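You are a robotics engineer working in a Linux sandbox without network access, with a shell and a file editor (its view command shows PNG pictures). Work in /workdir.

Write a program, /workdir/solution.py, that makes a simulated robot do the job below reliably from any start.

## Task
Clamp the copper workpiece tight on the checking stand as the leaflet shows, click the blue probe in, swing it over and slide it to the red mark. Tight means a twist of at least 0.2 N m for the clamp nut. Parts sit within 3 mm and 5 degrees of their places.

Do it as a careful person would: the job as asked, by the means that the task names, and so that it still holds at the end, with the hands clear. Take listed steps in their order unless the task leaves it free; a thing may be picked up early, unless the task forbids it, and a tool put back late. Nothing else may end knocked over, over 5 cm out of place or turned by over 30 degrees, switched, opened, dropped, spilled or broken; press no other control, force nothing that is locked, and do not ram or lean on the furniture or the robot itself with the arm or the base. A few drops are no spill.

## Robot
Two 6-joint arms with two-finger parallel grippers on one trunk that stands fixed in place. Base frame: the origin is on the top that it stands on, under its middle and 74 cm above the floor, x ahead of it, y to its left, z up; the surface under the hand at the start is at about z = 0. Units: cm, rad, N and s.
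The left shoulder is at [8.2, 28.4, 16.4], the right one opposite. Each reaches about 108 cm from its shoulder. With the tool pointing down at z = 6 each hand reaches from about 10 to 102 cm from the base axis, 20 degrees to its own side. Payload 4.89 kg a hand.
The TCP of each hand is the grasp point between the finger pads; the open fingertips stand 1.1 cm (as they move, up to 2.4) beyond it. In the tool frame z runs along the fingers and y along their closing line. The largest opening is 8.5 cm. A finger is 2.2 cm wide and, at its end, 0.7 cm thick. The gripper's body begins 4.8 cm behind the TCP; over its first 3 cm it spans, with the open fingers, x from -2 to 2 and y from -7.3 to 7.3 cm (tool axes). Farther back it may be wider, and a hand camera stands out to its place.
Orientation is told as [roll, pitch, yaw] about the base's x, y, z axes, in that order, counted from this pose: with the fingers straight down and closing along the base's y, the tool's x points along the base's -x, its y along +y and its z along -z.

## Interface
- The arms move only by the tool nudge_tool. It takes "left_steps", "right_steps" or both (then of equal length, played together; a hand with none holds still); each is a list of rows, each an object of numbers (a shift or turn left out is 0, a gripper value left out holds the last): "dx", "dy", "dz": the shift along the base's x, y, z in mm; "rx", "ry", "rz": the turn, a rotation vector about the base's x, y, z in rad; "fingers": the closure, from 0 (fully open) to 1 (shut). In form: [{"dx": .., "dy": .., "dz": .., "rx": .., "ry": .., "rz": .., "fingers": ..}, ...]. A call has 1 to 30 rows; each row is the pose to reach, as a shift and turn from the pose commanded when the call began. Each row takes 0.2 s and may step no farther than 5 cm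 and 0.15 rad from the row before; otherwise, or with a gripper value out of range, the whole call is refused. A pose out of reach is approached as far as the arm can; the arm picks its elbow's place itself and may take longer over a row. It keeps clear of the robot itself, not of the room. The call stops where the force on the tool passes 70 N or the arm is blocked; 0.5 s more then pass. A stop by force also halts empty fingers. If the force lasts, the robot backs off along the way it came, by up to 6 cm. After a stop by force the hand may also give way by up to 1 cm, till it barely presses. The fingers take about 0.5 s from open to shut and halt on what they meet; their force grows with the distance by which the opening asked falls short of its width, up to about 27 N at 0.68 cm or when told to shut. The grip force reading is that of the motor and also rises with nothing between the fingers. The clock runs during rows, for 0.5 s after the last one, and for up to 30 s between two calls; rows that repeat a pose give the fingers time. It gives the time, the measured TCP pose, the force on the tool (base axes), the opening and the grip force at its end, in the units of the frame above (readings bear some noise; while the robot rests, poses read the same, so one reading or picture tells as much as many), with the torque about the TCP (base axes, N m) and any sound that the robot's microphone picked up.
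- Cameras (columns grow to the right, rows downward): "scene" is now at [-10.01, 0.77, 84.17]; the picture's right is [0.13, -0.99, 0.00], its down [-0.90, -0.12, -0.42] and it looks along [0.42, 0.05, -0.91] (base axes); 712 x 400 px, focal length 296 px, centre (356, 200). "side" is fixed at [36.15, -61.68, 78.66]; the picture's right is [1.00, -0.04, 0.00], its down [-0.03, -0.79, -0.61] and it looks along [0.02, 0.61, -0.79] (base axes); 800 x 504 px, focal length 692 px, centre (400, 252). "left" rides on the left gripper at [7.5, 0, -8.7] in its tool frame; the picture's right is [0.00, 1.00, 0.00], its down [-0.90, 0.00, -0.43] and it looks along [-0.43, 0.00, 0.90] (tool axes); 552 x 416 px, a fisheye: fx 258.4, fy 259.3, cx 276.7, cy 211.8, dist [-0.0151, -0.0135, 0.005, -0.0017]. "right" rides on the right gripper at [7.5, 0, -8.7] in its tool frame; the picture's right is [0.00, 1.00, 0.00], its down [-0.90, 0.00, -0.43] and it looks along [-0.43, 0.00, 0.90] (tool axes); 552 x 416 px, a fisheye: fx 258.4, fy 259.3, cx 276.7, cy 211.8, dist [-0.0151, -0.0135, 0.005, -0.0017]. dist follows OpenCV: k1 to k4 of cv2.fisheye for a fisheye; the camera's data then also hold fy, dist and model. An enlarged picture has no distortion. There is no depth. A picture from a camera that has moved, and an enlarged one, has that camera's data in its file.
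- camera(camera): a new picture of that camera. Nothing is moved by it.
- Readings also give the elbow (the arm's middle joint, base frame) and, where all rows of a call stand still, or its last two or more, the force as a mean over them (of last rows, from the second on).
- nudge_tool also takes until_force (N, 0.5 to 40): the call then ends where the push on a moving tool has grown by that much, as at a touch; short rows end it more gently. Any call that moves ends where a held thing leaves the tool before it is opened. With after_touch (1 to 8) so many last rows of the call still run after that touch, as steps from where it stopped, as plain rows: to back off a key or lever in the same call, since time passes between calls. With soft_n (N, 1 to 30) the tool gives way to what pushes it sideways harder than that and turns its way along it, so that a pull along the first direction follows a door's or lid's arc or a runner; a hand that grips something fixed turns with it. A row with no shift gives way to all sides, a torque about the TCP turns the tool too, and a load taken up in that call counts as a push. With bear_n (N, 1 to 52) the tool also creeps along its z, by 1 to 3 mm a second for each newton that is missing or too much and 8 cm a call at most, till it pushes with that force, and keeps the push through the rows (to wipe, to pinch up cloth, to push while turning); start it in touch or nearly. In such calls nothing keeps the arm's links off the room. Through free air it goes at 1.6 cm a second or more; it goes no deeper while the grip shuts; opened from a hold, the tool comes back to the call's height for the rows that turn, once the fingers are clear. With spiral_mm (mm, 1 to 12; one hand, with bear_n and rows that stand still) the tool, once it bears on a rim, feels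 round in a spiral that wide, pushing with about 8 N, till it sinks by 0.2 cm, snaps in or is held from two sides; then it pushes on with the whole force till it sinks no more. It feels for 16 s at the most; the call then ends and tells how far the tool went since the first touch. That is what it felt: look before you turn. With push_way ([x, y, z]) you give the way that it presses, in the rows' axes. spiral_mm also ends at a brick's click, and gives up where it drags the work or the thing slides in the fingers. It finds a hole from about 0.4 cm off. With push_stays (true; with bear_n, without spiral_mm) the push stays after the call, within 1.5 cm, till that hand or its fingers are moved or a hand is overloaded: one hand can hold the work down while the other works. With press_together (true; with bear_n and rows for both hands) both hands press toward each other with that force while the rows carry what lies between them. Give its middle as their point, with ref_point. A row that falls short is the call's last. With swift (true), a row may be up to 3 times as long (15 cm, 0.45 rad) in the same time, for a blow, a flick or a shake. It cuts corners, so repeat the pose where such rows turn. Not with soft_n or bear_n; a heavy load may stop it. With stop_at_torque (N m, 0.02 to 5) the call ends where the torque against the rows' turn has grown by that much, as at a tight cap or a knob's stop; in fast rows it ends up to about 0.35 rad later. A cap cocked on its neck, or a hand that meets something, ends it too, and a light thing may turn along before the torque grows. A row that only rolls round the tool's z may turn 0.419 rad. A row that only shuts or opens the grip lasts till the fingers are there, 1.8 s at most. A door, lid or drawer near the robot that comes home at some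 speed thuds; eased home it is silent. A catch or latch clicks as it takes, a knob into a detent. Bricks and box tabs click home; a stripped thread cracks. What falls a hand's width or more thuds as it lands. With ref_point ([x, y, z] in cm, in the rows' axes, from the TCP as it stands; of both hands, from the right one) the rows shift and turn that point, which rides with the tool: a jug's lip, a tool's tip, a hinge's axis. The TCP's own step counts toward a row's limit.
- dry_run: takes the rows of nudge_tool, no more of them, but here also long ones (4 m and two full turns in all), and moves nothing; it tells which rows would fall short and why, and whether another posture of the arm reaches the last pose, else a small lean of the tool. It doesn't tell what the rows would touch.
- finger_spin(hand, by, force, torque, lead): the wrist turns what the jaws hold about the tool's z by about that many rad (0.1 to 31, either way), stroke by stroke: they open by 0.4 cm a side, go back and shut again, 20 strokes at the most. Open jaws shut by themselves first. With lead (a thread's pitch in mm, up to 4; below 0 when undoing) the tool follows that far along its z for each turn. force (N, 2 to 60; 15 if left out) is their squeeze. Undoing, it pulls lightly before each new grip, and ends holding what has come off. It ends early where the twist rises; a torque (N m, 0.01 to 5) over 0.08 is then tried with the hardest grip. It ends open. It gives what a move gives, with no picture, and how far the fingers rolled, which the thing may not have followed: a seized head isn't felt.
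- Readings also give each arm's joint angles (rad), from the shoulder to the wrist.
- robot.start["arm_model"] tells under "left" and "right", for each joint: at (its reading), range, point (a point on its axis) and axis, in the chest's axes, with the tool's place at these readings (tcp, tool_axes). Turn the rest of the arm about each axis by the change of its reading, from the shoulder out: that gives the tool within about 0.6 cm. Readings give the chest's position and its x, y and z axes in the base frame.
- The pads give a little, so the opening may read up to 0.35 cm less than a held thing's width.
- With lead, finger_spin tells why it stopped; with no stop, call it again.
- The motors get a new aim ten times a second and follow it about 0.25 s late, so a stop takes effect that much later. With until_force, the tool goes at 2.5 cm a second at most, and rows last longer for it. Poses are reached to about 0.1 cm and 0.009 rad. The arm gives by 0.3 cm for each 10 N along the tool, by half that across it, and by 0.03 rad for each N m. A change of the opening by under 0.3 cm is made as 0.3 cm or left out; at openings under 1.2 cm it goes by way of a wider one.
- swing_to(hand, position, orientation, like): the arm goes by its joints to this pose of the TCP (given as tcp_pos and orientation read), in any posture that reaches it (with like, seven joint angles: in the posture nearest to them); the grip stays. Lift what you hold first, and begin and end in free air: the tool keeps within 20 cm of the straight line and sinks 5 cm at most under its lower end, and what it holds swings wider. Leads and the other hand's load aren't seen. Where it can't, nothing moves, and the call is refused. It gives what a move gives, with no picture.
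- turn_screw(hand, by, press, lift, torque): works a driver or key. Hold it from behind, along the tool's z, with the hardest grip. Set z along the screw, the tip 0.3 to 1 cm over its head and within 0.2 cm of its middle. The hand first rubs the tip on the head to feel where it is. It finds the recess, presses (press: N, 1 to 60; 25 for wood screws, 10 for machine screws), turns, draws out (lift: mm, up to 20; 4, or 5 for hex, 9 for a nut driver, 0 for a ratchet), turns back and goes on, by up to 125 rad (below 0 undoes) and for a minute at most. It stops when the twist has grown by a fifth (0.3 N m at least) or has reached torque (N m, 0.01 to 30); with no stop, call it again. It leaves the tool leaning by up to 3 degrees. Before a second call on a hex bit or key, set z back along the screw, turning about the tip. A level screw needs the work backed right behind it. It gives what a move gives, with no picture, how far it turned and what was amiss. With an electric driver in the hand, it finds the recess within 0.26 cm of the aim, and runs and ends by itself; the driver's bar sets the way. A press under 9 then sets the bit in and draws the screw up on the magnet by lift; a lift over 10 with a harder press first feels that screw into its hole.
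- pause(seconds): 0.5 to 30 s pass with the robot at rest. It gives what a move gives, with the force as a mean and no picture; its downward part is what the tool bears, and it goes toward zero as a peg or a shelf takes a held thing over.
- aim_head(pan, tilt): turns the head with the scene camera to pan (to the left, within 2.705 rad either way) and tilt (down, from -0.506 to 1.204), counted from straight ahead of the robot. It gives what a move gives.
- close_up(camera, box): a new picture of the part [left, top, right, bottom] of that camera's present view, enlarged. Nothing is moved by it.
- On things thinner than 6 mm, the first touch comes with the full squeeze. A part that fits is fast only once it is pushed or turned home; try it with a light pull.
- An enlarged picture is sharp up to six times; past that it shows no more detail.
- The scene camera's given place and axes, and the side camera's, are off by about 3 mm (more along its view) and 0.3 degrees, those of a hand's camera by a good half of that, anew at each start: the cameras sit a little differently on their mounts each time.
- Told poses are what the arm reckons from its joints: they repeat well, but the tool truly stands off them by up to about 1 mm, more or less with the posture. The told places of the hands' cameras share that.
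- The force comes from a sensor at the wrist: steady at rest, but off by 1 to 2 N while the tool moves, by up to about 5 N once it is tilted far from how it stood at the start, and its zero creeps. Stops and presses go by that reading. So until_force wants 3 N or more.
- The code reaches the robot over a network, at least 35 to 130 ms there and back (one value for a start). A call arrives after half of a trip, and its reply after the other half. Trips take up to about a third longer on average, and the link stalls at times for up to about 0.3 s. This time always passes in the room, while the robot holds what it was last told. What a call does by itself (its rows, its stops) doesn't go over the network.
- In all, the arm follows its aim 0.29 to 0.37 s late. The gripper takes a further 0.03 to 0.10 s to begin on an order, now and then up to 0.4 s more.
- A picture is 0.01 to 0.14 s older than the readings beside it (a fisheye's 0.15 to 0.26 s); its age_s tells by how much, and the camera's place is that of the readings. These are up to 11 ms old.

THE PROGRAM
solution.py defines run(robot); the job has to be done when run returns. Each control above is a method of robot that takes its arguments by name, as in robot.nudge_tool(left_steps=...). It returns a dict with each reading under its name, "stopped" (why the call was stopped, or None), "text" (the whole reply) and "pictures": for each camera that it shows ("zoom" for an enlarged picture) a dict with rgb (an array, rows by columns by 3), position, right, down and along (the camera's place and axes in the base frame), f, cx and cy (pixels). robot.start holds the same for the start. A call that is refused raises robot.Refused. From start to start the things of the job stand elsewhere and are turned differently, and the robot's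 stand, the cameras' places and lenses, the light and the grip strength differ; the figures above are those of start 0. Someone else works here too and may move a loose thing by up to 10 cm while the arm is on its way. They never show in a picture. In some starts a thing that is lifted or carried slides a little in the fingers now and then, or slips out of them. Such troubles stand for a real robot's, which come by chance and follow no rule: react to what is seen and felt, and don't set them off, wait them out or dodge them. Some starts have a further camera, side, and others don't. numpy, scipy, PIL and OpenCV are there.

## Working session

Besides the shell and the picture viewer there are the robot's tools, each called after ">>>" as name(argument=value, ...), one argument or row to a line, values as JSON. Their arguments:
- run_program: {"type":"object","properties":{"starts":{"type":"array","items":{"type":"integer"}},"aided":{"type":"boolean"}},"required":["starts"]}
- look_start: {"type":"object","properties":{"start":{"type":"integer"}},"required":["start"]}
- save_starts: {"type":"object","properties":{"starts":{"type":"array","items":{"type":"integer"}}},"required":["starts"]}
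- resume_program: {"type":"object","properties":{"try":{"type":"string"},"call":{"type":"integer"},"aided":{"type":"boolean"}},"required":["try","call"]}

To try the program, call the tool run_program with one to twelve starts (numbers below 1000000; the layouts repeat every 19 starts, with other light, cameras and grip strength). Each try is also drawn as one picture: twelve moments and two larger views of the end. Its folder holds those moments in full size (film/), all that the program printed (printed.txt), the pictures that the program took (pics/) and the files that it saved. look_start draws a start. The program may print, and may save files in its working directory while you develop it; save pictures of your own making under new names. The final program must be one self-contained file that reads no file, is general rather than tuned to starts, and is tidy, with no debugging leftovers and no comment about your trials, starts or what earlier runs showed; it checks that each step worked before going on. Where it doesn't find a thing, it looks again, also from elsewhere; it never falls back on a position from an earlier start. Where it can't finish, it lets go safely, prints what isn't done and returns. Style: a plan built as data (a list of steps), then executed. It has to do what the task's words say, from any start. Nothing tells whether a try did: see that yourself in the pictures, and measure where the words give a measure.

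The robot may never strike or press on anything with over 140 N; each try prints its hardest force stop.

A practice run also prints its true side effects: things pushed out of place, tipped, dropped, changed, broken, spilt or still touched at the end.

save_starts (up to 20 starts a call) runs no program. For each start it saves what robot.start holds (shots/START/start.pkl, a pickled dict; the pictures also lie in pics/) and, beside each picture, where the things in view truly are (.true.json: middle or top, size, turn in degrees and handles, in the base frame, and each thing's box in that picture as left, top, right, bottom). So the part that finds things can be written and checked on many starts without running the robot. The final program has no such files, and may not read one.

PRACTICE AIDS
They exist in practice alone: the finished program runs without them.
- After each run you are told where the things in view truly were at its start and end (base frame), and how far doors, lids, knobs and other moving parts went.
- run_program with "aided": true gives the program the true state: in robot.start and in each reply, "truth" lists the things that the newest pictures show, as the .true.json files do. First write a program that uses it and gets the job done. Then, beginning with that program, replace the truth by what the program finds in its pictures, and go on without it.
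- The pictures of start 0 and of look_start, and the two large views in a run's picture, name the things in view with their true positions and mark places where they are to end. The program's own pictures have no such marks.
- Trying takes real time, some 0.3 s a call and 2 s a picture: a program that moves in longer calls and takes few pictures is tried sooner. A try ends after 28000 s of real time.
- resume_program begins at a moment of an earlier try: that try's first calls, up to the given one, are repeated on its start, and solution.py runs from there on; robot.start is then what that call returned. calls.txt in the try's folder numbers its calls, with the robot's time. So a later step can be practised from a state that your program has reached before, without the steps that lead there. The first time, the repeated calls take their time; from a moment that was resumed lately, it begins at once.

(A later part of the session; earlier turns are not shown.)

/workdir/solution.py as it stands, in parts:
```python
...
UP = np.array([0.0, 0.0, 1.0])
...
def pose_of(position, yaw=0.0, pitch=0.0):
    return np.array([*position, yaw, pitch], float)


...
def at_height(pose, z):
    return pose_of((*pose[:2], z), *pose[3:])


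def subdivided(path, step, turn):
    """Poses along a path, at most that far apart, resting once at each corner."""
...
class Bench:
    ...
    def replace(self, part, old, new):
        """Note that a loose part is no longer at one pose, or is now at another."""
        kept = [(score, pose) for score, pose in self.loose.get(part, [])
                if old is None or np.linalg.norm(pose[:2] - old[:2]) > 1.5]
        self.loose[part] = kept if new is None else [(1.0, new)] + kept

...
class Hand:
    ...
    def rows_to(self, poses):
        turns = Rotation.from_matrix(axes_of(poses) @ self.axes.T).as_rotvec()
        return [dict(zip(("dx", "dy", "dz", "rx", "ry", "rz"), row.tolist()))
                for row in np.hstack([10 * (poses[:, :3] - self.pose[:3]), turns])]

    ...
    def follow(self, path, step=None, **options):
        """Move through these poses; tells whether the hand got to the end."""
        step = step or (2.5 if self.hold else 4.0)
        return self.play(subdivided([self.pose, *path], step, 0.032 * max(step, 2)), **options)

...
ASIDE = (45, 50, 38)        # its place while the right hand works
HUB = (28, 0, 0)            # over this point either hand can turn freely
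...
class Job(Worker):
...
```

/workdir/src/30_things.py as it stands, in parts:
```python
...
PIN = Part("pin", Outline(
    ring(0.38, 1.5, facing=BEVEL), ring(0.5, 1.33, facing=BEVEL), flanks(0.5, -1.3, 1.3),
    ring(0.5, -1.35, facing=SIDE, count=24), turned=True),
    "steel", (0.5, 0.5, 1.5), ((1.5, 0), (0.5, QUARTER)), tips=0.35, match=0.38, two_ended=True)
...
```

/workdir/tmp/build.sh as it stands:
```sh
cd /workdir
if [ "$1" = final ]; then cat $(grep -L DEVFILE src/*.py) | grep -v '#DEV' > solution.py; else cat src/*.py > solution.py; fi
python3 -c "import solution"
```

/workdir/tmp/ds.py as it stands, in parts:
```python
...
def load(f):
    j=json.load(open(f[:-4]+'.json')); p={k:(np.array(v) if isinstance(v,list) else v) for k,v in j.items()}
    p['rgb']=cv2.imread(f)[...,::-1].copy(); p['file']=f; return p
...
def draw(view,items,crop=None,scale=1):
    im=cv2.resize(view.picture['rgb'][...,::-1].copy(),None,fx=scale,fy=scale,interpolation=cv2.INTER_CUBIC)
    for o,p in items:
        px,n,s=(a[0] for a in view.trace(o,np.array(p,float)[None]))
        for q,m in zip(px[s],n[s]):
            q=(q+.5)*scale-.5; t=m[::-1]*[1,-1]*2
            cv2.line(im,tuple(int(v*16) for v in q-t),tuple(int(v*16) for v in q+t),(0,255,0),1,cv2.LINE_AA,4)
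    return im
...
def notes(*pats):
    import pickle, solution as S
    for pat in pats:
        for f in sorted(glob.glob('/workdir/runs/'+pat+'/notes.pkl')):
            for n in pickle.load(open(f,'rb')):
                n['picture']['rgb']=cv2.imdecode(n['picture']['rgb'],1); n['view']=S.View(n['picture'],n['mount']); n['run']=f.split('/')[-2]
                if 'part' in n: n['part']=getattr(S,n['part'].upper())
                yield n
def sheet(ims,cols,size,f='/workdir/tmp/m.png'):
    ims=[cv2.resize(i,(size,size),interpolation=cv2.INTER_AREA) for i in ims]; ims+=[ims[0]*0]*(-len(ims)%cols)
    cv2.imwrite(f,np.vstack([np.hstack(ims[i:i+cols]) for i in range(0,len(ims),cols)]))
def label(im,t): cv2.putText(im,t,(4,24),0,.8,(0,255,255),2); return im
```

>>> run_program(
  starts=[42,44],
  aided=true,
)

```text
start 42: the program ran to its end; ended at 1914 s after 1921 calls; force stops 0; side effects: none; picture: runs/030_start42/film.png
truly, at the start (base frame, cm): locating pin middle [26.1, -9.7, 1.5], turned 64.0 degrees; locating pin middle [41.1, 7.8, 1.5], turned -87.0 degrees; copper test workpiece middle [12.3, 8.2, 0.8], turned 45.0 degrees; clamp washer middle [44.5, 10.5, 2.1], turned -90.0 degrees; clamp nut middle [21.0, 1.5, 0.8], turned 89.0 degrees; gauging probe middle [27.0, -23.0, 6.6], turned -90.0 degrees; notebook middle [60.0, 35.0, 0.7], turned -84.0 degrees; probe leaflet middle [60.4, -14.8, 13.3], turned -96.0 degrees; probe slide middle [40.9, -16.8, 7.9], slid to 0.0 (shut 0.0, open 4.2); swing arm middle [42.3, -15.3, 8.0], turned to 80.0 degrees (shut 0.0, open 80.0); scrap tray middle [36.0, -45.8, 1.5], turned -90.0 degrees; clogged element middle [41.0, -57.0, 2.8], turned -90.0 degrees
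truly, at the end (base frame, cm): locating pin middle [33.0, -10.3, 2.1], turned 63.0 degrees; locating pin middle [33.0, -0.7, 2.1], turned 180.0 degrees; copper test workpiece middle [33.0, -5.5, 2.8], turned -90.0 degrees; clamp washer middle [33.0, -3.9, 3.4], turned -174.0 degrees; clamp nut middle [33.0, -3.9, 4.3], turned -67.0 degrees; gauging probe middle [27.0, -23.0, 6.6], turned -90.0 degrees; swing arm middle [42.3, -15.3, 8.0], turned to 80.0 degrees (shut 0.0, open 80.0); probe slide middle [40.9, -16.8, 7.9], slid to 0.0 (shut 0.0, open 4.2); probe leaflet middle [60.4, -14.8, 13.3], turned -96.0 degrees; clogged element middle [41.0, -57.0, 2.8], turned -90.0 degrees; scrap tray middle [36.0, -45.8, 1.5], turned -90.0 degrees; new element middle [31.0, -57.0, 2.8], turned -90.0 degrees; filter leaflet middle [61.9, -72.0, 13.3], turned -90.0 degrees
truly, parts that move: probe slide slides from 0 (shut) to 42 (open) mm: 0 at the start, 0 to 0 on the way, 0 at the end; swing arm turns from 0 (shut) to 80 (open) degrees: 80 at the start, 80 to 80 on the way, 80 at the end
0 [33.   -3.91  6.   -2.85 -0.  ] [-0.1 -1.1  0.4]
[1840 1518] spin text ['fingers rolled: 2.007', 'strokes: 3']
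[1840 1518] tighten 0.0 [33.01 -3.96  6.03 -2.73 -0.  ] [-0.1 -0.9  0.5]
[1845 1549] spin text ['fingers rolled: 2.007', 'strokes: 3']
[1845 1549] tighten 0.0 [33.   -3.92  6.   -2.6  -0.  ] [ 0.  -0.9  0.8]
Setback while trying to tighten the nut: the nut took a twist of only 0.00 N m.
[1853 1560] approach left [33.01 -3.92  6.15 -1.2   0.  ] room 0.91 cost 0.51
[1859 1577] spin text ['fingers rolled: 2.007', 'strokes: 2']
[1859 1577] tighten 0.0 [32.9  -3.91  6.25 -3.21  0.  ] [-0.1 -0.5  0.8]
[1862 1606] spin text ['fingers rolled: 2.007', 'strokes: 2']
[1862 1606] tighten 0.0 [33.   -3.92  6.03 -3.1  -0.  ] [ 0.  -0.9  0.4]
[1867 1637] spin text ['fingers rolled: 2.007', 'strokes: 2']
[1867 1637] tighten 0.0 [33.01 -3.9   6.17 -2.99 -0.  ] [-0.5 -0.9  0.4]
[1868 1664] spin text ['fingers rolled: 2.007', 'strokes: 2']
[1868 1664] tighten 0.0 [33.02 -3.89  6.18 -2.88 -0.  ] [-0.4 -0.3  0.2]
[1873 1694] spin text ['fingers rolled: 2.007', 'strokes: 3']
[1873 1694] tighten 0.0 [32.99 -3.95  6.24 -2.75 -0.01] [-0.4 -0.9  0.5]
[1878 1726] spin text ['fingers rolled: 2.007', 'strokes: 3']
[1878 1726] tighten 0.0 [32.98 -3.87  6.   -2.62  0.  ] [-0.3 -1.   0.7]
Setback while trying to tighten the nut: the nut took a twist of only 0.00 N m.
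[1886 1737] approach left [33.01 -3.92  6.15 -1.2   0.  ] room 0.91 cost 0.51
[1892 1754] spin text ['fingers rolled: 2.007', 'strokes: 2']
[1892 1754] tighten 0.0 [33.01 -3.89  6.19 -3.2  -0.  ] [-0.3 -1.1  0.2]
[1897 1784] spin text ['fingers rolled: 2.007', 'strokes: 2']
[1897 1784] tighten 0.0 [33.08 -3.89  6.   -3.09  0.  ] [-0.3 -1.2  0.8]
[1902 1815] spin text ['fingers rolled: 2.007', 'strokes: 2']
[1902 1815] tighten 0.0 [33.04 -3.88  6.01 -2.98  0.  ] [-0.5 -1.2  0.5]
[1907 1846] spin text ['fingers rolled: 2.007', 'strokes: 3']
[1907 1846] tighten 0.0 [33.04 -3.9   6.23 -2.85  0.01] [-0.4 -1.2  0.3]
[1912 1877] spin text ['fingers rolled: 2.007', 'strokes: 3']
[1912 1877] tighten 0.0 [33.07 -3.9   6.   -2.72  0.  ] [-0.6 -1.   0.4]
[1917 1908] spin text ['fingers rolled: 2.007', 'strokes: 3']
[1917 1908] tighten 0.0 [32.99 -3.9   6.01 -2.6  -0.01] [-0.5 -1.   0. ]
Setback while trying to tighten the nut: the nut took a twist of only 0.00 N m.
Not done: tighten the nut; put the probe in its socket; see that the probe has clicked in; swing the probe over; slide the probe to the red mark; clear the hands.

start 44: the program ran to its end; ended at 514 s after 324 calls; force stops 0; side effects: none; picture: runs/030_start44/film.png
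truly, at the start (base frame, cm): locating pin middle [41.4, 12.3, 1.5], turned -6.0 degrees; locating pin middle [22.0, -12.5, 0.5], turned -117.0 degrees; copper test workpiece middle [26.2, 23.1, 0.8], turned -79.0 degrees; clamp washer middle [39.5, 5.5, 2.1], turned -90.0 degrees; clamp nut middle [32.3, 3.1, 0.8], turned 31.0 degrees; gauging probe middle [22.0, -28.0, 6.6], turned -90.0 degrees; probe leaflet middle [55.5, -13.2, 13.3], turned -90.0 degrees; swing arm middle [37.3, -20.3, 8.0], turned to 80.0 degrees (shut 0.0, open 80.0); notebook middle [55.0, 30.0, 0.7], turned -84.0 degrees; probe slide middle [35.9, -21.8, 7.9], slid to 0.0 (shut 0.0, open 4.2)
truly, at the end (base frame, cm): locating pin middle [28.0, -15.3, 2.1], turned -10.0 degrees; locating pin middle [22.0, -12.5, 0.5], turned -117.0 degrees; copper test workpiece middle [26.2, 23.1, 0.8], turned -79.0 degrees; clamp washer middle [39.5, 5.5, 2.1], turned -90.0 degrees; clamp nut middle [32.3, 3.1, 0.8], turned 31.0 degrees; gauging probe middle [22.0, -28.0, 6.6], turned -90.0 degrees; notebook middle [55.0, 30.0, 0.7], turned -84.0 degrees; probe leaflet middle [55.5, -13.2, 13.3], turned -90.0 degrees; clogged element middle [36.0, -62.0, 2.8], turned -90.0 degrees; scrap tray middle [31.0, -50.8, 1.5], turned -90.0 degrees; filter leaflet middle [56.9, -77.0, 13.3], turned -90.0 degrees; new element middle [26.0, -62.0, 2.8], turned -90.0 degrees; probe slide middle [35.9, -21.8, 7.9], slid to 0.0 (shut 0.0, open 4.2); swing arm middle [37.3, -20.3, 8.0], turned to 80.0 degrees (shut 0.0, open 80.0)
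truly, parts that move: swing arm turns from 0 (shut) to 80 (open) degrees: 80 at the start, 80 to 80 on the way, 80 at the end; probe slide slides from 0 (shut) to 42 (open) mm: 0 at the start, 0 to 0 on the way, 0 at the end
 2.15 cost 0.0
[239 374] examine pin 0.39 [46.05 19.76  1.5   0.    0.  ] [-2.68 -0.24  0.    0.    0.  ]
[242 379] approach left [46.05 19.76  4.28  0.    0.  ] room 2.15 cost 0.01
[244 380] examine pin 0.38 [47.8  19.97  1.5   0.    0.  ] [1.76 0.21 0.   0.   0.  ]
[247 384] approach left [47.8  19.97  4.28  0.    0.  ] room 2.15 cost 0.0
[249 385] examine pin 0.38 [47.88 19.98  1.5   0.    0.  ] [0.08 0.01 0.   0.   0.  ]
[257 399] gripped [47.81 19.98  4.28 -0.   -0.  ] [-0.07 -0.   -0.   -0.   -0.  ] 0.0 [-0.3  0.3 -0.8] [23.2, 0.0]
Setback while trying to put in the second pin: the fingers did not get round the pin.
[276 414] survey workpiece [(0.83, [26.1, 23.1, 0.8, -1.4, 0.0])] probe [(0.91, [22.0, -28.1, 6.6, 0.0, 0.0])] nut [(0.99, [32.2, 3.0, 0.8, 0.0, 0.0])] washer [(1.11, [39.5, 5.4, 2.1, 0.0, 0.0])] pin [(0.39, [51.5, 21.1, 0.5, 0.1, 1.6]), (0.38, [63.6, 21.4, 0.5, 0.1, 1.6])]
[282 446] approach left [53.13 19.98 22.    0.    0.  ] room 5.4 cost 0.0
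[284 447] look round [47.88 19.98  0.  ] [(0.47, [48.8, 20.0, 1.5, 0.0, 0.0]), (0.43, [53.3, 20.5, 1.5, 0.0, 0.0]), (0.41, [59.8, 31.4, 0.5, 1.7, 1.6]), (0.4, [45.8, 21.6, 1.5, 0.0, 0.0]), (0.4, [60.8, 21.3, 1.5, 0.0, 0.0])]
[288 455] approach left [48.81 20.02  4.28  0.    0.  ] room 2.15 cost 0.0
[290 456] examine pin 0.38 [48.04 19.98  1.5   0.    0.  ] [-0.77 -0.04  0.    0.    0.  ]
Setback while trying to put in the second pin: the pin is not where it was seen.
[307 470] survey workpiece [(0.83, [26.1, 23.1, 0.8, -1.4, 0.0])] probe [(0.92, [22.0, -28.1, 6.6, 0.0, 0.0])] nut [(0.98, [32.2, 3.0, 0.8, 0.0, 0.0])] washer [(1.12, [39.5, 5.4, 2.1, 0.0, 0.0])] pin [(0.4, [51.5, 21.1, 0.5, 0.1, 1.6]), (0.38, [62.9, 21.3, 0.5, 0.1, 1.6])]
[313 500] approach left [54.06 20.02 22.    0.    0.  ] room 4.48 cost 0.0
[315 501] look round [48.81 20.02  0.  ] [(0.43, [55.5, 20.8, 1.5, 0.0, 0.0]), (0.41, [51.1, 20.3, 1.5, 0.0, 0.0]), (0.41, [52.8, 20.4, 1.5, 0.0, 0.0]), (0.38, [62.9, 21.3, 0.5, 0.1, 1.6])]
[319 508] approach left [55.53 20.77  4.28  0.    0.  ] room 2.15 cost 0.0
[321 509] examine pin 0.34 [53.49 20.56  1.5   0.    0.  ] [-2.04 -0.21  0.    0.    0.  ]
Setback while trying to put in the second pin: the pin is not where it was seen.
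Not done: put in the second pin; lay the workpiece on the pins; put the washer on the stud; screw the nut on; tighten the nut; put the probe in its socket; see that the probe has clicked in; swing the probe over; slide the probe to the red mark; clear the hands.
```

```bash
cd /workdir; cut -c1-250 runs/030_start42/printed.txt | sed -n 1,110p | grep -v "approach"
```

```text
[26 37] gauge right [41.26 -5.05  0.   -0.    0.  ] [0.01 0.06 0.06] [-2.51  5.55  0.38] [0.89 0.85 0.89 0.87]
[46 68] gauge left [41.26 -5.01  0.    0.    0.  ] [ 0.11 -0.02  0.19] [-0.63 -0.7   2.05] [0.94 0.87 0.94 0.78]
[46 68] bearings [41.26 -5.01  0.    0.    0.  ] [ 52.16 -14.31   0.    -0.11   0.  ] 80.21
Done: find the checking stand.
[61 81] survey workpiece [(0.84, [12.3, 8.1, 0.8, 0.8, 0.0])] probe [(0.96, [27.2, -23.2, 6.6, 0.0, 0.0])] nut [(1.03, [21.0, 1.4, 0.8, 0.0, 0.0])] washer [(1.06, [44.5, 10.4, 2.1, 0.0, 0.0])] pin [(0.73, [26.1, -9.8, 1.5, 0.0, 0.0]), (0.39, [16.7, -
[69 103] examine pin 0.72 [26.09 -9.78  1.5   0.    0.  ] [-0.02  0.07  0.    0.    0.  ]
[77 118] gripped [26.05 -9.82  4.29  0.   -0.  ] [-0.04 -0.04  0.01  0.   -0.  ] 0.99 [-0.1 -0.1  0.3] [0.0, 25.0]
[80 121] hold pin [ 0.04  0.   -2.79  0.    0.  ] firm 0.74 [ 0.06  0.01 -0.    0.    0.  ] slid 0.49 [ 1.41 -0.03  0.76  0.   -0.23] 0.99
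[85 125] hold pin [ 0.1   0.   -2.79  0.    0.  ] firm 0.81 [-0.04  0.01 -0.01  0.    0.  ] slid 0.75 [ 0.49  0.02 -0.83  0.    0.09] 0.99
[91 135] touch [ 0.03  0.01 -0.01 -0.   -0.01] [0.7 0.3 1.4] True
[92 137] press [ 0.06  0.01 -0.03 -0.   -0.01] [ 1.2 -1.2  9.3] False
[98 143] seated pin 0.65 [ 0.03 -0.01 -0.06  0.    0.  ]
Done: put in the first pin.
[285 170] examine pin 0.14 [ 19.42 -35.78   1.5    0.     0.  ] [2.69 1.06 0.   0.   0.  ]
Setback while trying to put in the second pin: the pin is not where it was seen.
[302 186] survey workpiece [(0.82, [12.3, 8.1, 0.8, 0.8, 0.0])] probe [(0.96, [27.2, -23.2, 6.6, 0.0, 0.0])] nut [(1.03, [21.0, 1.4, 0.8, 0.0, 0.0])] washer [(1.06, [44.5, 10.4, 2.1, 0.0, 0.0])] pin [(0.38, [41.1, 7.7, 1.5, 0.0, 0.0])]
[358 212] look round [ 16.73 -36.84   0.  ] [(0.46, [11.4, -41.6, 1.5, 0.0, 0.0]), (0.38, [41.1, 7.7, 1.5, 0.0, 0.0]), (0.38, [10.6, -43.3, 1.5, 0.0, 0.0]), (0.38, [11.6, -45.5, 0.5, -0.5, 1.6])]
Setback while trying to put in the second pin: no hand can get at the pin.
[1475 364] examine pin 0.76 [41.09  7.73  1.5   0.    0.  ] [-0.02  0.04  0.    0.    0.  ]
[1483 379] gripped [41.06  7.69  4.27  0.4   0.01] [-0.03 -0.04 -0.01  0.    0.01] 0.99 [-0.3 -0.3  0.5] [26.3, 0.1]
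[1486 382] hold pin [ 0.06  0.   -2.77  0.   -0.01] firm 0.67 [ 0.1  -0.05  0.    0.    0.  ] slid 0.43 [-1.08  0.02  0.62  0.   -0.39] 0.99
[1492 391] hold pin [ 0.16 -0.   -2.77  0.   -0.  ] firm 0.51 [-0.03  0.03 -0.01  0.    0.  ] slid 0.47 [ 1.2  -0.02  0.91  0.   -0.25] 0.99
[1495 398] touch [ 0.01 -0.01 -0.   -0.01  0.  ] [ 0.  -0.2  1. ] True
[1496 400] press [ 0.04 -0.03 -0.04 -0.01 -0.  ] [-2.3 -0.5 10.4] False
[1502 406] seated pin 0.81 [ 0.03 -0.04 -0.07  0.    0.  ]
Done: put in the second pin.
[1508 412] examine workpiece 0.9 [12.34  8.15  0.8   0.78  0.  ] [ 0.06  0.07  0.   -0.01  0.  ]
[1516 428] gripped [12.31  8.14  2.44 -2.37  0.  ] [-0.03 -0.01 -0.06 -0.    0.  ] 4.35 [-0.9  0.7  0.1] [25.7, 0.1]
[1519 431] hold workpiece [-0.03  0.   -1.64  3.14  0.  ] firm 0.78 [-0.02  0.07 -0.02  0.   -0.01] slid 0.69 [ 0.12  0.03 -0.19  0.    0.  ] 4.35
[1525 438] hold workpiece [-0.05  0.   -1.66  3.14 -0.01] firm 0.75 [0.06 0.02 0.   0.   0.  ] slid 0.75 [ 0.17  0.02 -0.08  0.   -0.  ] 4.35
[1526 444] set down [ 15.99 -12.05   0.83   1.57  -0.  ] [ 0.1  0.1 -4.8]
[1538 464] examine workpiece 0.87 [ 15.95 -12.08   0.8    1.57   0.  ] [-0.04 -0.04  0.   -0.    0.  ]
[1546 479] gripped [ 15.87 -12.1    2.47   1.57   0.01] [-0.08 -0.02 -0.03  0.    0.01] 4.35 [-0.5  0.   0.7] [0.1, 25.8]
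[1549 482] hold workpiece [ 0.02 -0.   -1.67  0.   -0.01] firm 0.72 [ 0.03  0.02 -0.01  0.    0.01] slid 0.7 [ 0.03  0.02 -0.03  0.    0.01] 4.35
[1557 488] hold workpiece [ 0.05  0.   -1.68  0.    0.  ] firm 0.74 [0. 0. 0. 0. 0.] slid 0.77 [-0.13  0.    0.17  0.    0.02] 4.35
[1558 494] set down [ 16.02 -12.01   0.84   1.57   0.  ] [ 0.2  0.5 -4.2]
[1567 502] examine workpiece 0.87 [ 16.02 -12.05   0.8    1.57   0.  ] [ 0.   -0.04  0.   -0.    0.  ]
[1575 517] gripped [ 15.99 -12.09   2.49   1.57  -0.  ] [-0.03 -0.04 -0.01  0.   -0.  ] 4.35 [-0.8  0.2  1.1] [0.0, 26.0]
[1578 520] hold workpiece [ 0.04 -0.   -1.69  0.    0.  ] firm 0.73 [ 0.07 -0.01 -0.01  0.    0.  ] slid 0.76 [-0.08 -0.01  0.19  0.    0.02] 4.35
[1586 527] hold workpiece [ 0.11 -0.   -1.7   0.    0.01] firm 0.67 [-0.02 -0.    0.02  0.   -0.  ] slid 0.75 [-0.17 -0.01  0.25  0.    0.02] 4.35
[1587 532] set down [ 16.   -12.08   0.84   1.57  -0.  ] [-0.3  0.7 -3.9]
[1596 540] examine workpiece 0.87 [ 16.03 -12.12   0.8    1.57   0.  ] [ 0.03 -0.04  0.   -0.    0.  ]
[1604 556] gripped [ 16.02 -12.2    2.41   1.57  -0.  ] [-0.01 -0.08 -0.09  0.   -0.  ] 4.35 [0.7 0.1 0.4] [0.0, 26.2]
[1607 559] hold workpiece [ 0.08 -0.   -1.61  0.    0.  ] firm 0.73 [ 0.01  0.03 -0.02  0.    0.01] slid 0.73 [ 0.03  0.04 -0.05  0.    0.01] 4.35
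[1614 573] hold workpiece [ 0.09  0.   -1.63  0.    0.01] firm 0.72 [-0.02  0.06  0.04  0.   -0.  ] slid 0.76 [-0.09  0.05  0.22  0.    0.02] 4.35
[1619 583] touch [-0.04 -0.02  0.06  0.01 -0.  ] [0.1 0.  0.1] True
[1620 585] press [-0.    0.02  0.04  0.01  0.  ] [-1.9 -0.5 10.7] False
[1626 591] seated workpiece 0.84 [-0.02 -0.03 -0.02  0.    0.  ]
Done: lay the workpiece on the pins.
[1635 605] examine washer 1.12 [44.53 10.48  2.1   0.    0.  ] [0.04 0.1  0.   0.   0.  ]
[1643 619] gripped [44.51 10.53  4.29  0.01 -0.01] [-0.02  0.05  0.03  0.01 -0.01] 2.59 [-0.2 -0.2  0.6] [25.8, 0.0]
[1646 622] hold washer [ 0.01 -0.   -2.19  0.    0.01] firm 0.71 [ 0.09 -0.04 -0.01  0.    0.  ] slid 0.72 [ 0.2  -0.03 -0.19  0.   -0.01] 2.59
[1652 630] hold washer [ 0.09 -0.   -2.2   0.    0.01] firm 0.72 [-0.02  0.01 -0.02  0.    0.  ] slid 0.75 [ 0.13  0.01 -0.24  0.   -0.03] 2.59
[1658 639] touch [ 0.07 -0.01 -0.01 -0.   -0.  ] [0.2 0.1 1.2] True
[1659 642] press [ 0.07 -0.01 -0.01 -0.   -0.  ] [-0.4  0.7  3.2] False
[1664 647] seated washer 0.88 [0.05 0.05 0.02 0.   0.  ]
Done: put the washer on the stud.
[1669 651] examine nut 1.0 [20.99  1.51  0.75  0.    0.  ] [-0.01  0.16  0.    0.    0.  ]
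[1677 665] gripped [20.97  1.49  2.69 -1.39 -0.  ] [-0.02 -0.02  0.01  0.01 -0.  ] 2.59 [ 0.1 -0.5  2.5] [25.5, 0.0]
[1680 668] hold nut [-0.02  0.   -1.94  0.    0.  ] firm 0.47 [ 0.08  0.02 -0.01  0.    0.  ] slid 0.53 [ 0.06  0.03  0.04  0.   -0.51] 2.59
[1685 673] hold nut [ 0.05  0.   -1.95  0.    0.01] firm 0.56 [-0.01  0.03 -0.03  0.    0.  ] slid 0.51 [-0.05  0.03  0.1   0.   -0.51] 2.59
[1691 681] touch [-0.    0.01 -0.01 -0.   -0.  ] [ 0.1 -0.6  0.4] True
[1692 683] press [-0.    0.01 -0.01 -0.   -0.  ] [-0.6  0.2  2.9] False
[1694 735] spin text ['fingers rolled: 12.008', 'strokes: 6']
[1694 735] spin 0.0 [ 0.05 -0.06  0.4   0.57 -0.  ] [ 0.1 -0.4  0.4]
[1695 777] spin text ['fingers rolled: 12.008', 'strokes: 5']
[1695 777] spin 0.0 [ 0.01 -0.02  0.14 -2.01  0.01] [ 0.1 -0.4  0.3]
[1696 833] spin text ['fingers rolled: 9.442', 'strokes: 6', 'stopped: the twist at the wrist rose to the torque asked for']
[1696 833] spin 0.1 [ 0.01 -0.02  0.02  0.77 -0.01] [ 0.2 -0.3  0.6]
[1699 836] seated nut 0.93 [-0.    0.01  0.    0.    0.  ]
Done: screw the nut on.
[1706 853] spin text ['fingers rolled: 2.007', 'strokes: 2']
[1706 853] tighten 0.0 [33.12 -3.91  6.03 -3.21 -0.  ] [ 0.2 -0.2  0.2]
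[1711 884] spin text ['fingers rolled: 2.007', 'strokes: 2']
[1711 884] tighten 0.0 [33.05 -3.91  6.01 -3.1   0.01] [ 0.3 -0.6  0.5]
[1716 914] spin text ['fingers rolled: 2.007', 'strokes: 2']
[1716 914] tighten 0.0 [32.98 -3.9   6.23 -2.99 -0.  ] [ 0.  -0.3  0.5]
[1721 945] spin text ['fingers rolled: 2.007', 'strokes: 3']
[1721 945] tighten 0.0 [33.04 -3.9   6.01 -2.85 -0.01] [-0.1 -0.8  0.6]
[1726 975] spin text ['fingers rolled: 2.007', 'strokes: 3']
[1726 975] tighten 0.0 [32.99 -3.92  6.   -2.74 -0.  ] [-0.1 -0.7  0.3]
[1731 1007] spin text ['fingers rolled: 2.007', 'strokes: 3']
[1731 1007] tighten 0.0 [33.06 -3.9   6.19 -2.61 -0.  ] [-0.2 -0.6  0.5]
Setback while trying to tighten the nut: the nut took a twist of only 0.00 N m.
[1745 1036] spin text ['fingers rolled: 2.007', 'strokes: 2']
[1745 1036] tighten 0.0 [33.04 -3.79  6.09 -3.2   0.  ] [-0.3 -1.   0.2]
[1750 1066] spin text ['fingers rolled: 2.007', 'strokes: 2']
[1750 1066] tighten 0.0 [33.1  -3.86  6.15 -3.09 -0.01] [ 0.1 -0.9  0.3]
[1755 1097] spin text ['fingers rolled: 2.007', 'strokes: 2']
[1755 1097] tighten 0.0 [33.05 -3.9   6.   -2.97  0.  ] [-0.2 -0.9  0.5]
[1760 1128] spin text ['fingers rolled: 2.007', 'strokes: 3']
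[1760 1128] tighten 0.0 [32.98 -3.92  6.02 -2.85 -0.  ] [-0.1 -0.8  0.6]
[1765 1158] spin text ['fingers rolled: 2.007', 'strokes: 3']
[1765 1158] tighten 0.0 [33.09 -3.9   6.21 -2.73  0.  ] [ 0.  -0.8  0.6]
```

```bash
cd /workdir; cut -c1-450 runs/030_start44/printed.txt | sed -n 1,30p | grep -v "approach"; ls runs/030_start44/pics | head -50 | tr '\n' ' '
```

```text
[26 35] gauge right [ 36.15 -10.03   0.     0.     0.  ] [-0.13 -0.07  0.47] [1.13 1.63 1.21] [0.79 0.67 0.8  0.78]
[46 64] gauge left [ 36.18 -10.     0.    -0.     0.  ] [0.1  0.05 0.4 ] [1.62 0.67 1.27] [0.85 0.84 0.78 0.74]
[46 64] bearings [ 36.18 -10.     0.    -0.     0.  ] [ 46.04 -12.69   0.     0.01   0.  ] 80.15
Done: find the checking stand.
[61 76] survey workpiece [(0.84, [26.1, 23.1, 0.8, -1.4, 0.0])] probe [(0.92, [22.0, -28.1, 6.6, 0.0, 0.0])] nut [(0.98, [32.2, 3.0, 0.8, 0.0, 0.0])] washer [(1.11, [39.5, 5.4, 2.1, 0.0, 0.0])] pin [(0.62, [22.1, -12.7, 1.5, 0.0, 0.0]), (0.52, [41.3, 12.2, 1.5, 0.0, 0.0])]
[69 98] examine pin 0.89 [ 21.98 -12.62   0.5   -0.48   1.57] [-0.09  0.1  -1.   -0.48  1.57]
Setback while trying to put in the first pin: no hand can get at the pin.
[81 118] examine pin 0.49 [41.27 12.33  1.5   0.    0.  ] [-0.03  0.17  0.    0.    0.  ]
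[89 132] gripped [41.26 12.33  4.33 -0.01 -0.  ] [-0.01  0.    0.05 -0.01 -0.  ] 1.01 [ 0.   0.1 -0.4] [28.4, 0.1]
[92 135] hold pin [ 0.   -0.   -2.83  0.    0.  ] firm 0.8 [ 0.1  -0.01  0.01  0.    0.  ] slid 0.65 [ 0.95 -0.01 -0.96  0.    0.38] 1.01
[97 141] hold pin [ 0.1  -0.   -2.82  0.    0.01] firm 0.72 [-0.   -0.04 -0.    0.   -0.  ] slid 0.5 [ 1.78 -0.05  0.24  0.   -0.21] 1.01
[103 150] touch [ 0.05  0.   -0.01 -0.    0.  ] [-0.2  0.1  1.1] True
[104 152] press [ 0.08 -0.05 -0.03 -0.    0.  ] [-2.   3.1 12.5] False
[110 157] seated pin 0.81 [ 0.04 -0.02 -0.03  0.    0.  ]
Done: put in the first pin.
[119 172] look round [ 36.18 -10.     0.  ] []
[125 181] look round [ 20.18 -10.     0.  ] [(0.59, [26.9, -6.2, 3.5, 0.0, 0.0])]
[132 194] examine pin 0.41 [28.03 -6.83  3.5   0.    0.  ] [ 1.12 -0.64  0.    0.    0.  ]
[137 200] examine pin 0.42 [27.96 -6.97  3.5   0.    0.  ] [-0.06 -0.13  0.    0.    0.  ]
[145 214] gripped [27.95 -6.95  6.33  1.6   0.01] [-0.01  0.02  0.05  0.    0.01] 0.0 [-0.8  0.   0. ] [0.1, 21.5]
Setback while trying to put in the second pin: the fingers did not get round the pin.
[165 231] survey workpiece [(0.84, [26.1, 23.1, 0.8, -1.4, 0.0])] probe [(0.91, [22.0, -28.1, 6.6, 0.0, 0.0])] nut [(0.98, [32.2, 3.0, 0.8, 0.0, 0.0])] washer [(1.12, [39.5, 5.4, 2.1, 0.0, 0.0])] pin [(0.53, [64.3, 22.5, 0.5, 0.1, 1.6]), (0.41, [51.5, 21.1, 0.5, 0.1, 1.6]), (0.39, [60.6, 22.1, 0.5, 0.1, 1.6])]
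000_left.json 000_left.png 000_right.json 000_right.png 000_scene.json 000_scene.png 000_side.json 000_side.png 008_scene.json 008_scene.png 009_zoom.json 009_zoom.png 016_zoom.json 016_zoom.png 021_zoom.json 021_zoom.png 026_zoom.json 026_zoom.png 031_zoom.json 031_zoom.png 041_zoom.json 041_zoom.png 046_zoom.json 046_zoom.png 051_zoom.json 051_zoom.png 056_zoom.json 056_zoom.png 066_scene.json 066_scene.png 067_zoom.json 067_zoom.png 068_zoom.json 068_zoom.png 069_zoom.json 069_zoom.png 070_zoom.json 070_zoom.png 071_zoom.json 071_zoom.png 072_zoom.json 072_zoom.png 073_zoom.json 073_zoom.png 083_zoom.json 083_zoom.png 098_zoom.json 098_zoom.png 111_zoom.json 111_zoom.png 
```

```bash
cd /workdir; cat > tmp/v2.py <<'E'
import sys; sys.path[:0]=['/workdir','/workdir/tmp']
from ds import *; import solution as S
for n in notes('030_start42'):
    if n.get('part') is S.NUT:
        print(n['kind'], n['call'], n['hand'].round(2), [(t['centre'],t['yaw'],t['tilt']) for t in n['truth'] if 'nut' in t['name']])
E
python3 tmp/v2.py; sed -n '1519,1527p;1549,1559p' runs/030_start42/calls.txt; grep approach runs/030_start42/printed.txt | sed -n 1,22p; sed -n '236,250p' runs/029_start3/calls.txt
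```

```text
examine 1669 [21.02  1.38  9.72 -1.39 -0.  ] [([21.0, 1.5, 0.8], 89.0, 0)]
hold 1680 [20.94  1.55  6.14 -1.39 -0.  ] [([20.9, 1.5, 4.2], 89.0, 1)]
hold 1685 [33.03 -3.87  8.99 -1.4  -0.01] [([33.0, -3.9, 7.1], 89.0, 0)]
seated 1699 [32.94 -3.84 13.3  -0.63 -0.01] [([33.0, -3.9, 4.3], -43.0, 0)]
1519 431.5 s close_up
1520 432.1 s dry_run
1521 432.3 s dry_run
1522 432.4 s dry_run
1523 437.2 s nudge_tool
1524 438.4 s pause
1525 438.5 s close_up
1526 444.0 s nudge_tool
1527 445.2 s nudge_tool
1549 482.4 s close_up
1550 483.2 s dry_run
1551 483.3 s dry_run
1552 484.3 s nudge_tool
1553 485.3 s nudge_tool
1554 486.2 s nudge_tool
1555 487.2 s nudge_tool
1556 488.3 s pause
1557 488.4 s close_up
1558 494.0 s nudge_tool
1559 495.2 s nudge_tool
[67 102] approach right [26.11 -9.85  4.28  0.    0.  ] room 2.15 cost 0.04
[83 124] approach right [ 32.9  -10.33   4.89  -0.    -0.  ] room 0.74 cost 0.6
[283 169] approach right [ 17.22 -36.34   4.5    0.8    0.55] room 2.14 cost 11.45
[356 211] approach right [ 19.95 -36.84  22.     0.     0.3 ] room 10.97 cost 0.92
[1473 363] approach left [41.12  7.68  4.28  0.4   0.  ] room 1.22 cost 0.24
[1490 390] approach left [32.95 -0.59  4.87 -1.2   0.  ] room 0.72 cost 0.73
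[1506 411] approach left [12.28  8.08  2.5  -2.35  0.  ] room 0.82 cost 0.75
[1523 437] approach left [ 16.   -12.04   3.26  -1.57  -0.01] room 1.52 cost 0.12
[1536 462] approach right [ 15.99 -12.05   2.5    1.57   0.  ] room 0.82 cost 0.62
[1612 572] approach right [33.01 -5.42  4.43 -1.57 -0.01] room 0.69 cost 1.24
[1633 604] approach left [44.49 10.38  4.26  0.    0.  ] room 1.16 cost 0.14
[1650 629] approach left [32.99 -3.81  5.6  -1.4  -0.01] room 0.38 cost 1.41
[1667 650] approach left [21.    1.35  2.68 -1.4   0.  ] room 0.68 cost 0.71
[1683 672] approach left [32.99 -3.86  6.98 -1.4  -0.01] room 1.61 cost 0.04
[1703 840] approach left [33.01 -3.92  6.15 -1.2   0.  ] room 0.91 cost 0.51
[1739 1019] approach left [33.01 -3.92  6.15 -1.2   0.  ] room 0.91 cost 0.51
[1778 1201] approach left [33.01 -3.92  6.15 -1.2   0.  ] room 0.91 cost 0.51
[1814 1379] approach left [33.01 -3.92  6.15 -1.2   0.  ] room 0.91 cost 0.51
[1853 1560] approach left [33.01 -3.92  6.15 -1.2   0.  ] room 0.91 cost 0.51
[1886 1737] approach left [33.01 -3.92  6.15 -1.2   0.  ] room 0.91 cost 0.51
236 323.8 s nudge_tool
237 324.7 s nudge_tool
238 325.6 s nudge_tool
239 326.5 s nudge_tool
240 327.6 s pause
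241 329.3 s nudge_tool
242 331.7 s nudge_tool
243 332.6 s nudge_tool
244 333.5 s nudge_tool
245 383.9 s finger_spin
246 425.3 s finger_spin
247 480.7 s finger_spin
248 482.2 s nudge_tool
249 483.2 s pause
250 483.3 s close_up
```

```bash
cd /workdir; python3 - <<'E'
import pickle, numpy as np
s=pickle.load(open('/workdir/shots/0/start.pkl','rb'))
for h in ('left','right'):
    for k,v in s['arm_model'][h].items(): print(h,k,v)
E
cat > tmp/exp.sh <<'E'
# usage: sh tmp/exp.sh file.py  -> solution.py = dev build + experiment overriding run()
cd /workdir; cat src/*.py "$1" > solution.py; python3 -c "import solution"
E
cat > tmp/x1.py <<'E'

def run(robot):
    job = Job(robot); L, R = job.hands
    for hand in job.hands: hand.follow([at_height(hand.pose, 42)])
    L.follow([pose_of(ASIDE)])
    R.follow([pose_of((30,-15,30),0.8), pose_of((16,-12,6),1.57)])
    def dr(hand, path, step=40, turn=1.2):
        rows = hand.rows_to(subdivided([hand.pose, *path], step, turn))
        t = robot.dry_run(**{hand.name + "_steps": rows})["text"]
        print(len(rows), np.array(path[-1]), t[:600].replace("\n", " | "))
    for lean in (0, -0.005, 0.01):
        s = pose_of((33,-5.4,8.7),-1.57,lean)
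        dr(R, [at_height(R.pose, 20), pose_of(HUB + 20 * UP, *s[3:]), at_height(s, 14), at_height(s,4.4)])
    dr(R, [at_height(R.pose, 14), at_height(s, 14), at_height(s,4.4)])
    dr(R, [at_height(s,4.4)])
    dr(R, [pose_of((11.4,-41.6,4.3),0)])
    dr(R, [pose_of((24.5,-27.4,4.3),0)])
    dr(R, [pose_of((30,-10,4.3),-2.2)])
    dr(R, [pose_of((30,-10,4.3),3.4)])
    dr(R, [pose_of((30,-10,4.3),4.4)])
    dr(R, [pose_of((22,-12.5,2.3),-0.48,0.8)])
    dr(R, [pose_of((22,-12.5,2.3),2.66,0.8)])
    dr(R, [pose_of((22,-12.5,2.3),2.66,1.0)])
    dr(R, [pose_of((22,-12.5,2.3),-0.48,-0.55)])
E
sh tmp/exp.sh tmp/x1.py
```

```text
left at [-0.1576, 0.07749, 0.0, 1.58441, 1.66138, 1.5701, -0.15743]
left range [[-2.96706, 2.96706], [-1.65806, 1.95477], [0.0, 0.0], [0.03491, 2.86234], [-1.15192, 4.76475], [-2.96706, 2.96706], [-3.05433, 3.05433]]
left point [[6.0, 42.0, 0.0], [8.17, 28.37, 0.0], [8.17, 28.37, 0.0], [9.36, 41.83, 42.38], [47.91, 47.95, 38.81], [49.91, 35.41, 38.81], [59.78, 36.97, 28.81]]
left axis [[0.0, 0.0, -1.0], [-0.1569, 0.9876, 0.0], [0.0, 0.0, 0.0], [-0.1569, 0.9876, 0.0], [0.1569, -0.9876, 0.0], [0.9876, 0.1569, -0.0004], [0.0003, 0.0007, 1.0]]
left slides [False, False, False, False, False, False, False]
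left tcp [59.77, 36.96, 14.6]
left tool_axes [[-1.0, -0.0001, 0.0003], [-0.0001, 1.0, -0.0007], [-0.0003, -0.0007, -1.0]]
right at [0.24365, 0.07854, 0.0, 1.43571, 1.51495, 1.57045, 0.24382]
right range [[-2.96706, 2.96706], [-1.65806, 1.95477], [0.0, 0.0], [0.03491, 2.86234], [-1.15192, 4.76475], [-2.96706, 2.96706], [-3.05433, 3.05433]]
right point [[6.0, -42.0, 0.0], [2.67, -28.61, 0.0], [2.67, -28.61, 0.0], [9.06, -40.52, 42.37], [47.05, -31.08, 44.59], [43.98, -18.75, 44.59], [53.69, -16.33, 34.6]]
right axis [[0.0, 0.0, 1.0], [-0.2412, 0.9705, 0.0], [0.0, 0.0, 0.0], [-0.2412, 0.9705, 0.0], [0.2412, -0.9705, 0.0], [-0.9705, -0.2412, -0.0007], [0.0006, 0.0004, -1.0]]
right slides [False, False, False, False, False, False, False]
right tcp [53.7, -16.33, 20.39]
right tool_axes [[-1.0, 0.0001, -0.0006], [0.0001, 1.0, 0.0004], [0.0006, 0.0004, -1.0]]
```

>>> run_program(
  starts=[1],
)

```text
start 1: the program ran to its end; ended at 9 s after 18 calls; force stops 0; side effects: none; picture: runs/031_start1/film.png
truly, at the start (base frame, cm): locating pin middle [15.1, -9.7, 1.5], turned 178.0 degrees; locating pin middle [22.9, -2.1, 1.5], turned -150.0 degrees; copper test workpiece middle [17.3, 6.2, 0.8], turned -111.0 degrees; clamp washer middle [44.5, 5.5, 2.1], turned -90.0 degrees; clamp nut middle [36.4, 17.6, 0.8], turned -95.0 degrees; gauging probe middle [27.0, -28.0, 6.6], turned -90.0 degrees; swing arm middle [42.3, -20.3, 8.0], turned to 80.0 degrees (shut 0.0, open 80.0); probe slide middle [40.9, -21.8, 7.9], slid to 0.0 (shut 0.0, open 4.2); probe leaflet middle [60.6, -5.5, 13.3], turned -88.0 degrees; notebook middle [60.0, 30.0, 0.7], turned -84.0 degrees; scrap tray middle [36.0, -50.8, 1.5], turned -90.0 degrees
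truly, at the end (base frame, cm): locating pin middle [15.1, -9.7, 1.5], turned 178.0 degrees; locating pin middle [22.9, -2.1, 1.5], turned -150.0 degrees; copper test workpiece middle [17.3, 6.2, 0.8], turned -111.0 degrees; clamp washer middle [44.5, 5.5, 2.1], turned -90.0 degrees; clamp nut middle [36.4, 17.6, 0.8], turned -95.0 degrees; gauging probe middle [27.0, -28.0, 6.6], turned -90.0 degrees; probe slide middle [40.9, -21.8, 7.9], slid to 0.0 (shut 0.0, open 4.2); swing arm middle [42.3, -20.3, 8.0], turned to 80.0 degrees (shut 0.0, open 80.0); scrap tray middle [36.0, -50.8, 1.5], turned -90.0 degrees; probe leaflet middle [60.6, -5.5, 13.3], turned -88.0 degrees; notebook middle [60.0, 30.0, 0.7], turned -84.0 degrees
truly, parts that move: swing arm turns from 0 (shut) to 80 (open) degrees: 80 at the start, 80 to 80 on the way, 80 at the end; probe slide slides from 0 (shut) to 42 (open) mm: 0 at the start, 0 to 0 on the way, 0 at the end
9 [33.   -5.4   4.4  -1.57  0.  ] right hand would fall short: row 5, 6, 7, 8, 9 (row 5: joint 6 at its end (1 is at the shoulder); short by 0.9 cm and 0.855 rad; another posture of the arm reaches the last pose)
9 [33.   -5.4   4.4  -1.57 -0.01] right hand would fall short: row 5, 6, 7, 8, 9 (row 5: joint 6 at its end (1 is at the shoulder); short by 0.9 cm and 0.838 rad; another posture of the arm reaches the last pose)
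9 [33.   -5.4   4.4  -1.57  0.01] right hand would fall short: row 5, 6, 7, 8, 9 (row 5: joint 6 at its end (1 is at the shoulder); short by 0.9 cm and 0.855 rad; another posture of the arm reaches the last pose)
7 [33.   -5.4   4.4  -1.57  0.01] right hand would fall short: row 5, 6, 7 (row 5: joint 6 at its end (1 is at the shoulder); short by 1.2 cm and 0.995 rad; another posture of the arm reaches the last pose)
3 [33.   -5.4   4.4  -1.57  0.01] right hand would fall short: row 3 (row 3: joint 6 at its end (1 is at the shoulder); short by 1.2 cm and 0.995 rad; another posture of the arm reaches the last pose)
2 [ 11.4 -41.6   4.3   0.    0. ] right hand would fall short: row 1, 2 (row 1: the arm would meet the robot's body; short by 5.6 cm and 0.297 rad; no clear posture reaches the last pose from here)
2 [ 24.5 -27.4   4.3   0.    0. ] every row is in reach
4 [ 30.  -10.    4.3  -2.2   0. ] right hand would fall short: row 4 (row 4: joint 6 at its end (1 is at the shoulder); short by 0.4 cm and 0.419 rad; another posture of the arm reaches the last pose)
2 [ 30.  -10.    4.3   3.4   0. ] every row is in reach
3 [ 30.  -10.    4.3   4.4   0. ] right hand would fall short: row 3 (row 3: joint 6 at its end (1 is at the shoulder); short by 3.6 cm and 0.698 rad; another posture of the arm reaches the last pose)
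2 [ 22.   -12.5    2.3   -0.48   0.8 ] every row is in reach
2 [ 22.   -12.5    2.3    2.66   0.8 ] every row is in reach
2 [ 22.   -12.5    2.3    2.66   1.  ] right hand would fall short: row 2 (row 2: the arm would meet the robot's body; short by 0.8 cm and 0.175 rad; no clear posture reaches the last pose from here; it does with the tool turned by [0.122, -0.07, 0.227] rad about the base axes)
2 [ 22.   -12.5    2.3   -0.48  -0.55] every row is in reach
```

```bash
cd /workdir; sh tmp/build.sh; cat > tmp/v3.py <<'E'
import sys; sys.path[:0]=['/workdir','/workdir/tmp']
from ds import *; import solution as S
ims=[]
for n in notes('030_start44','030_start42'):
    if n.get('part') is S.PIN and n['kind']=='examine' and n['call'] in (69,81,137,249,1475,285):
        ims.append(label(draw(n['view'],[(S.PIN.outline,n['pose'])] if n['pose'] is not None else []),'%s %d'%(n['run'],n['call'])))
    if n['kind']=='round' and n['call'] in (125,):
        ims.append(label(draw(n['view'],[]),'%s %d'%(n['run'],n['call'])))
sheet(ims,4,400)
E
python3 tmp/v3.py
```

```text
(no output)
```

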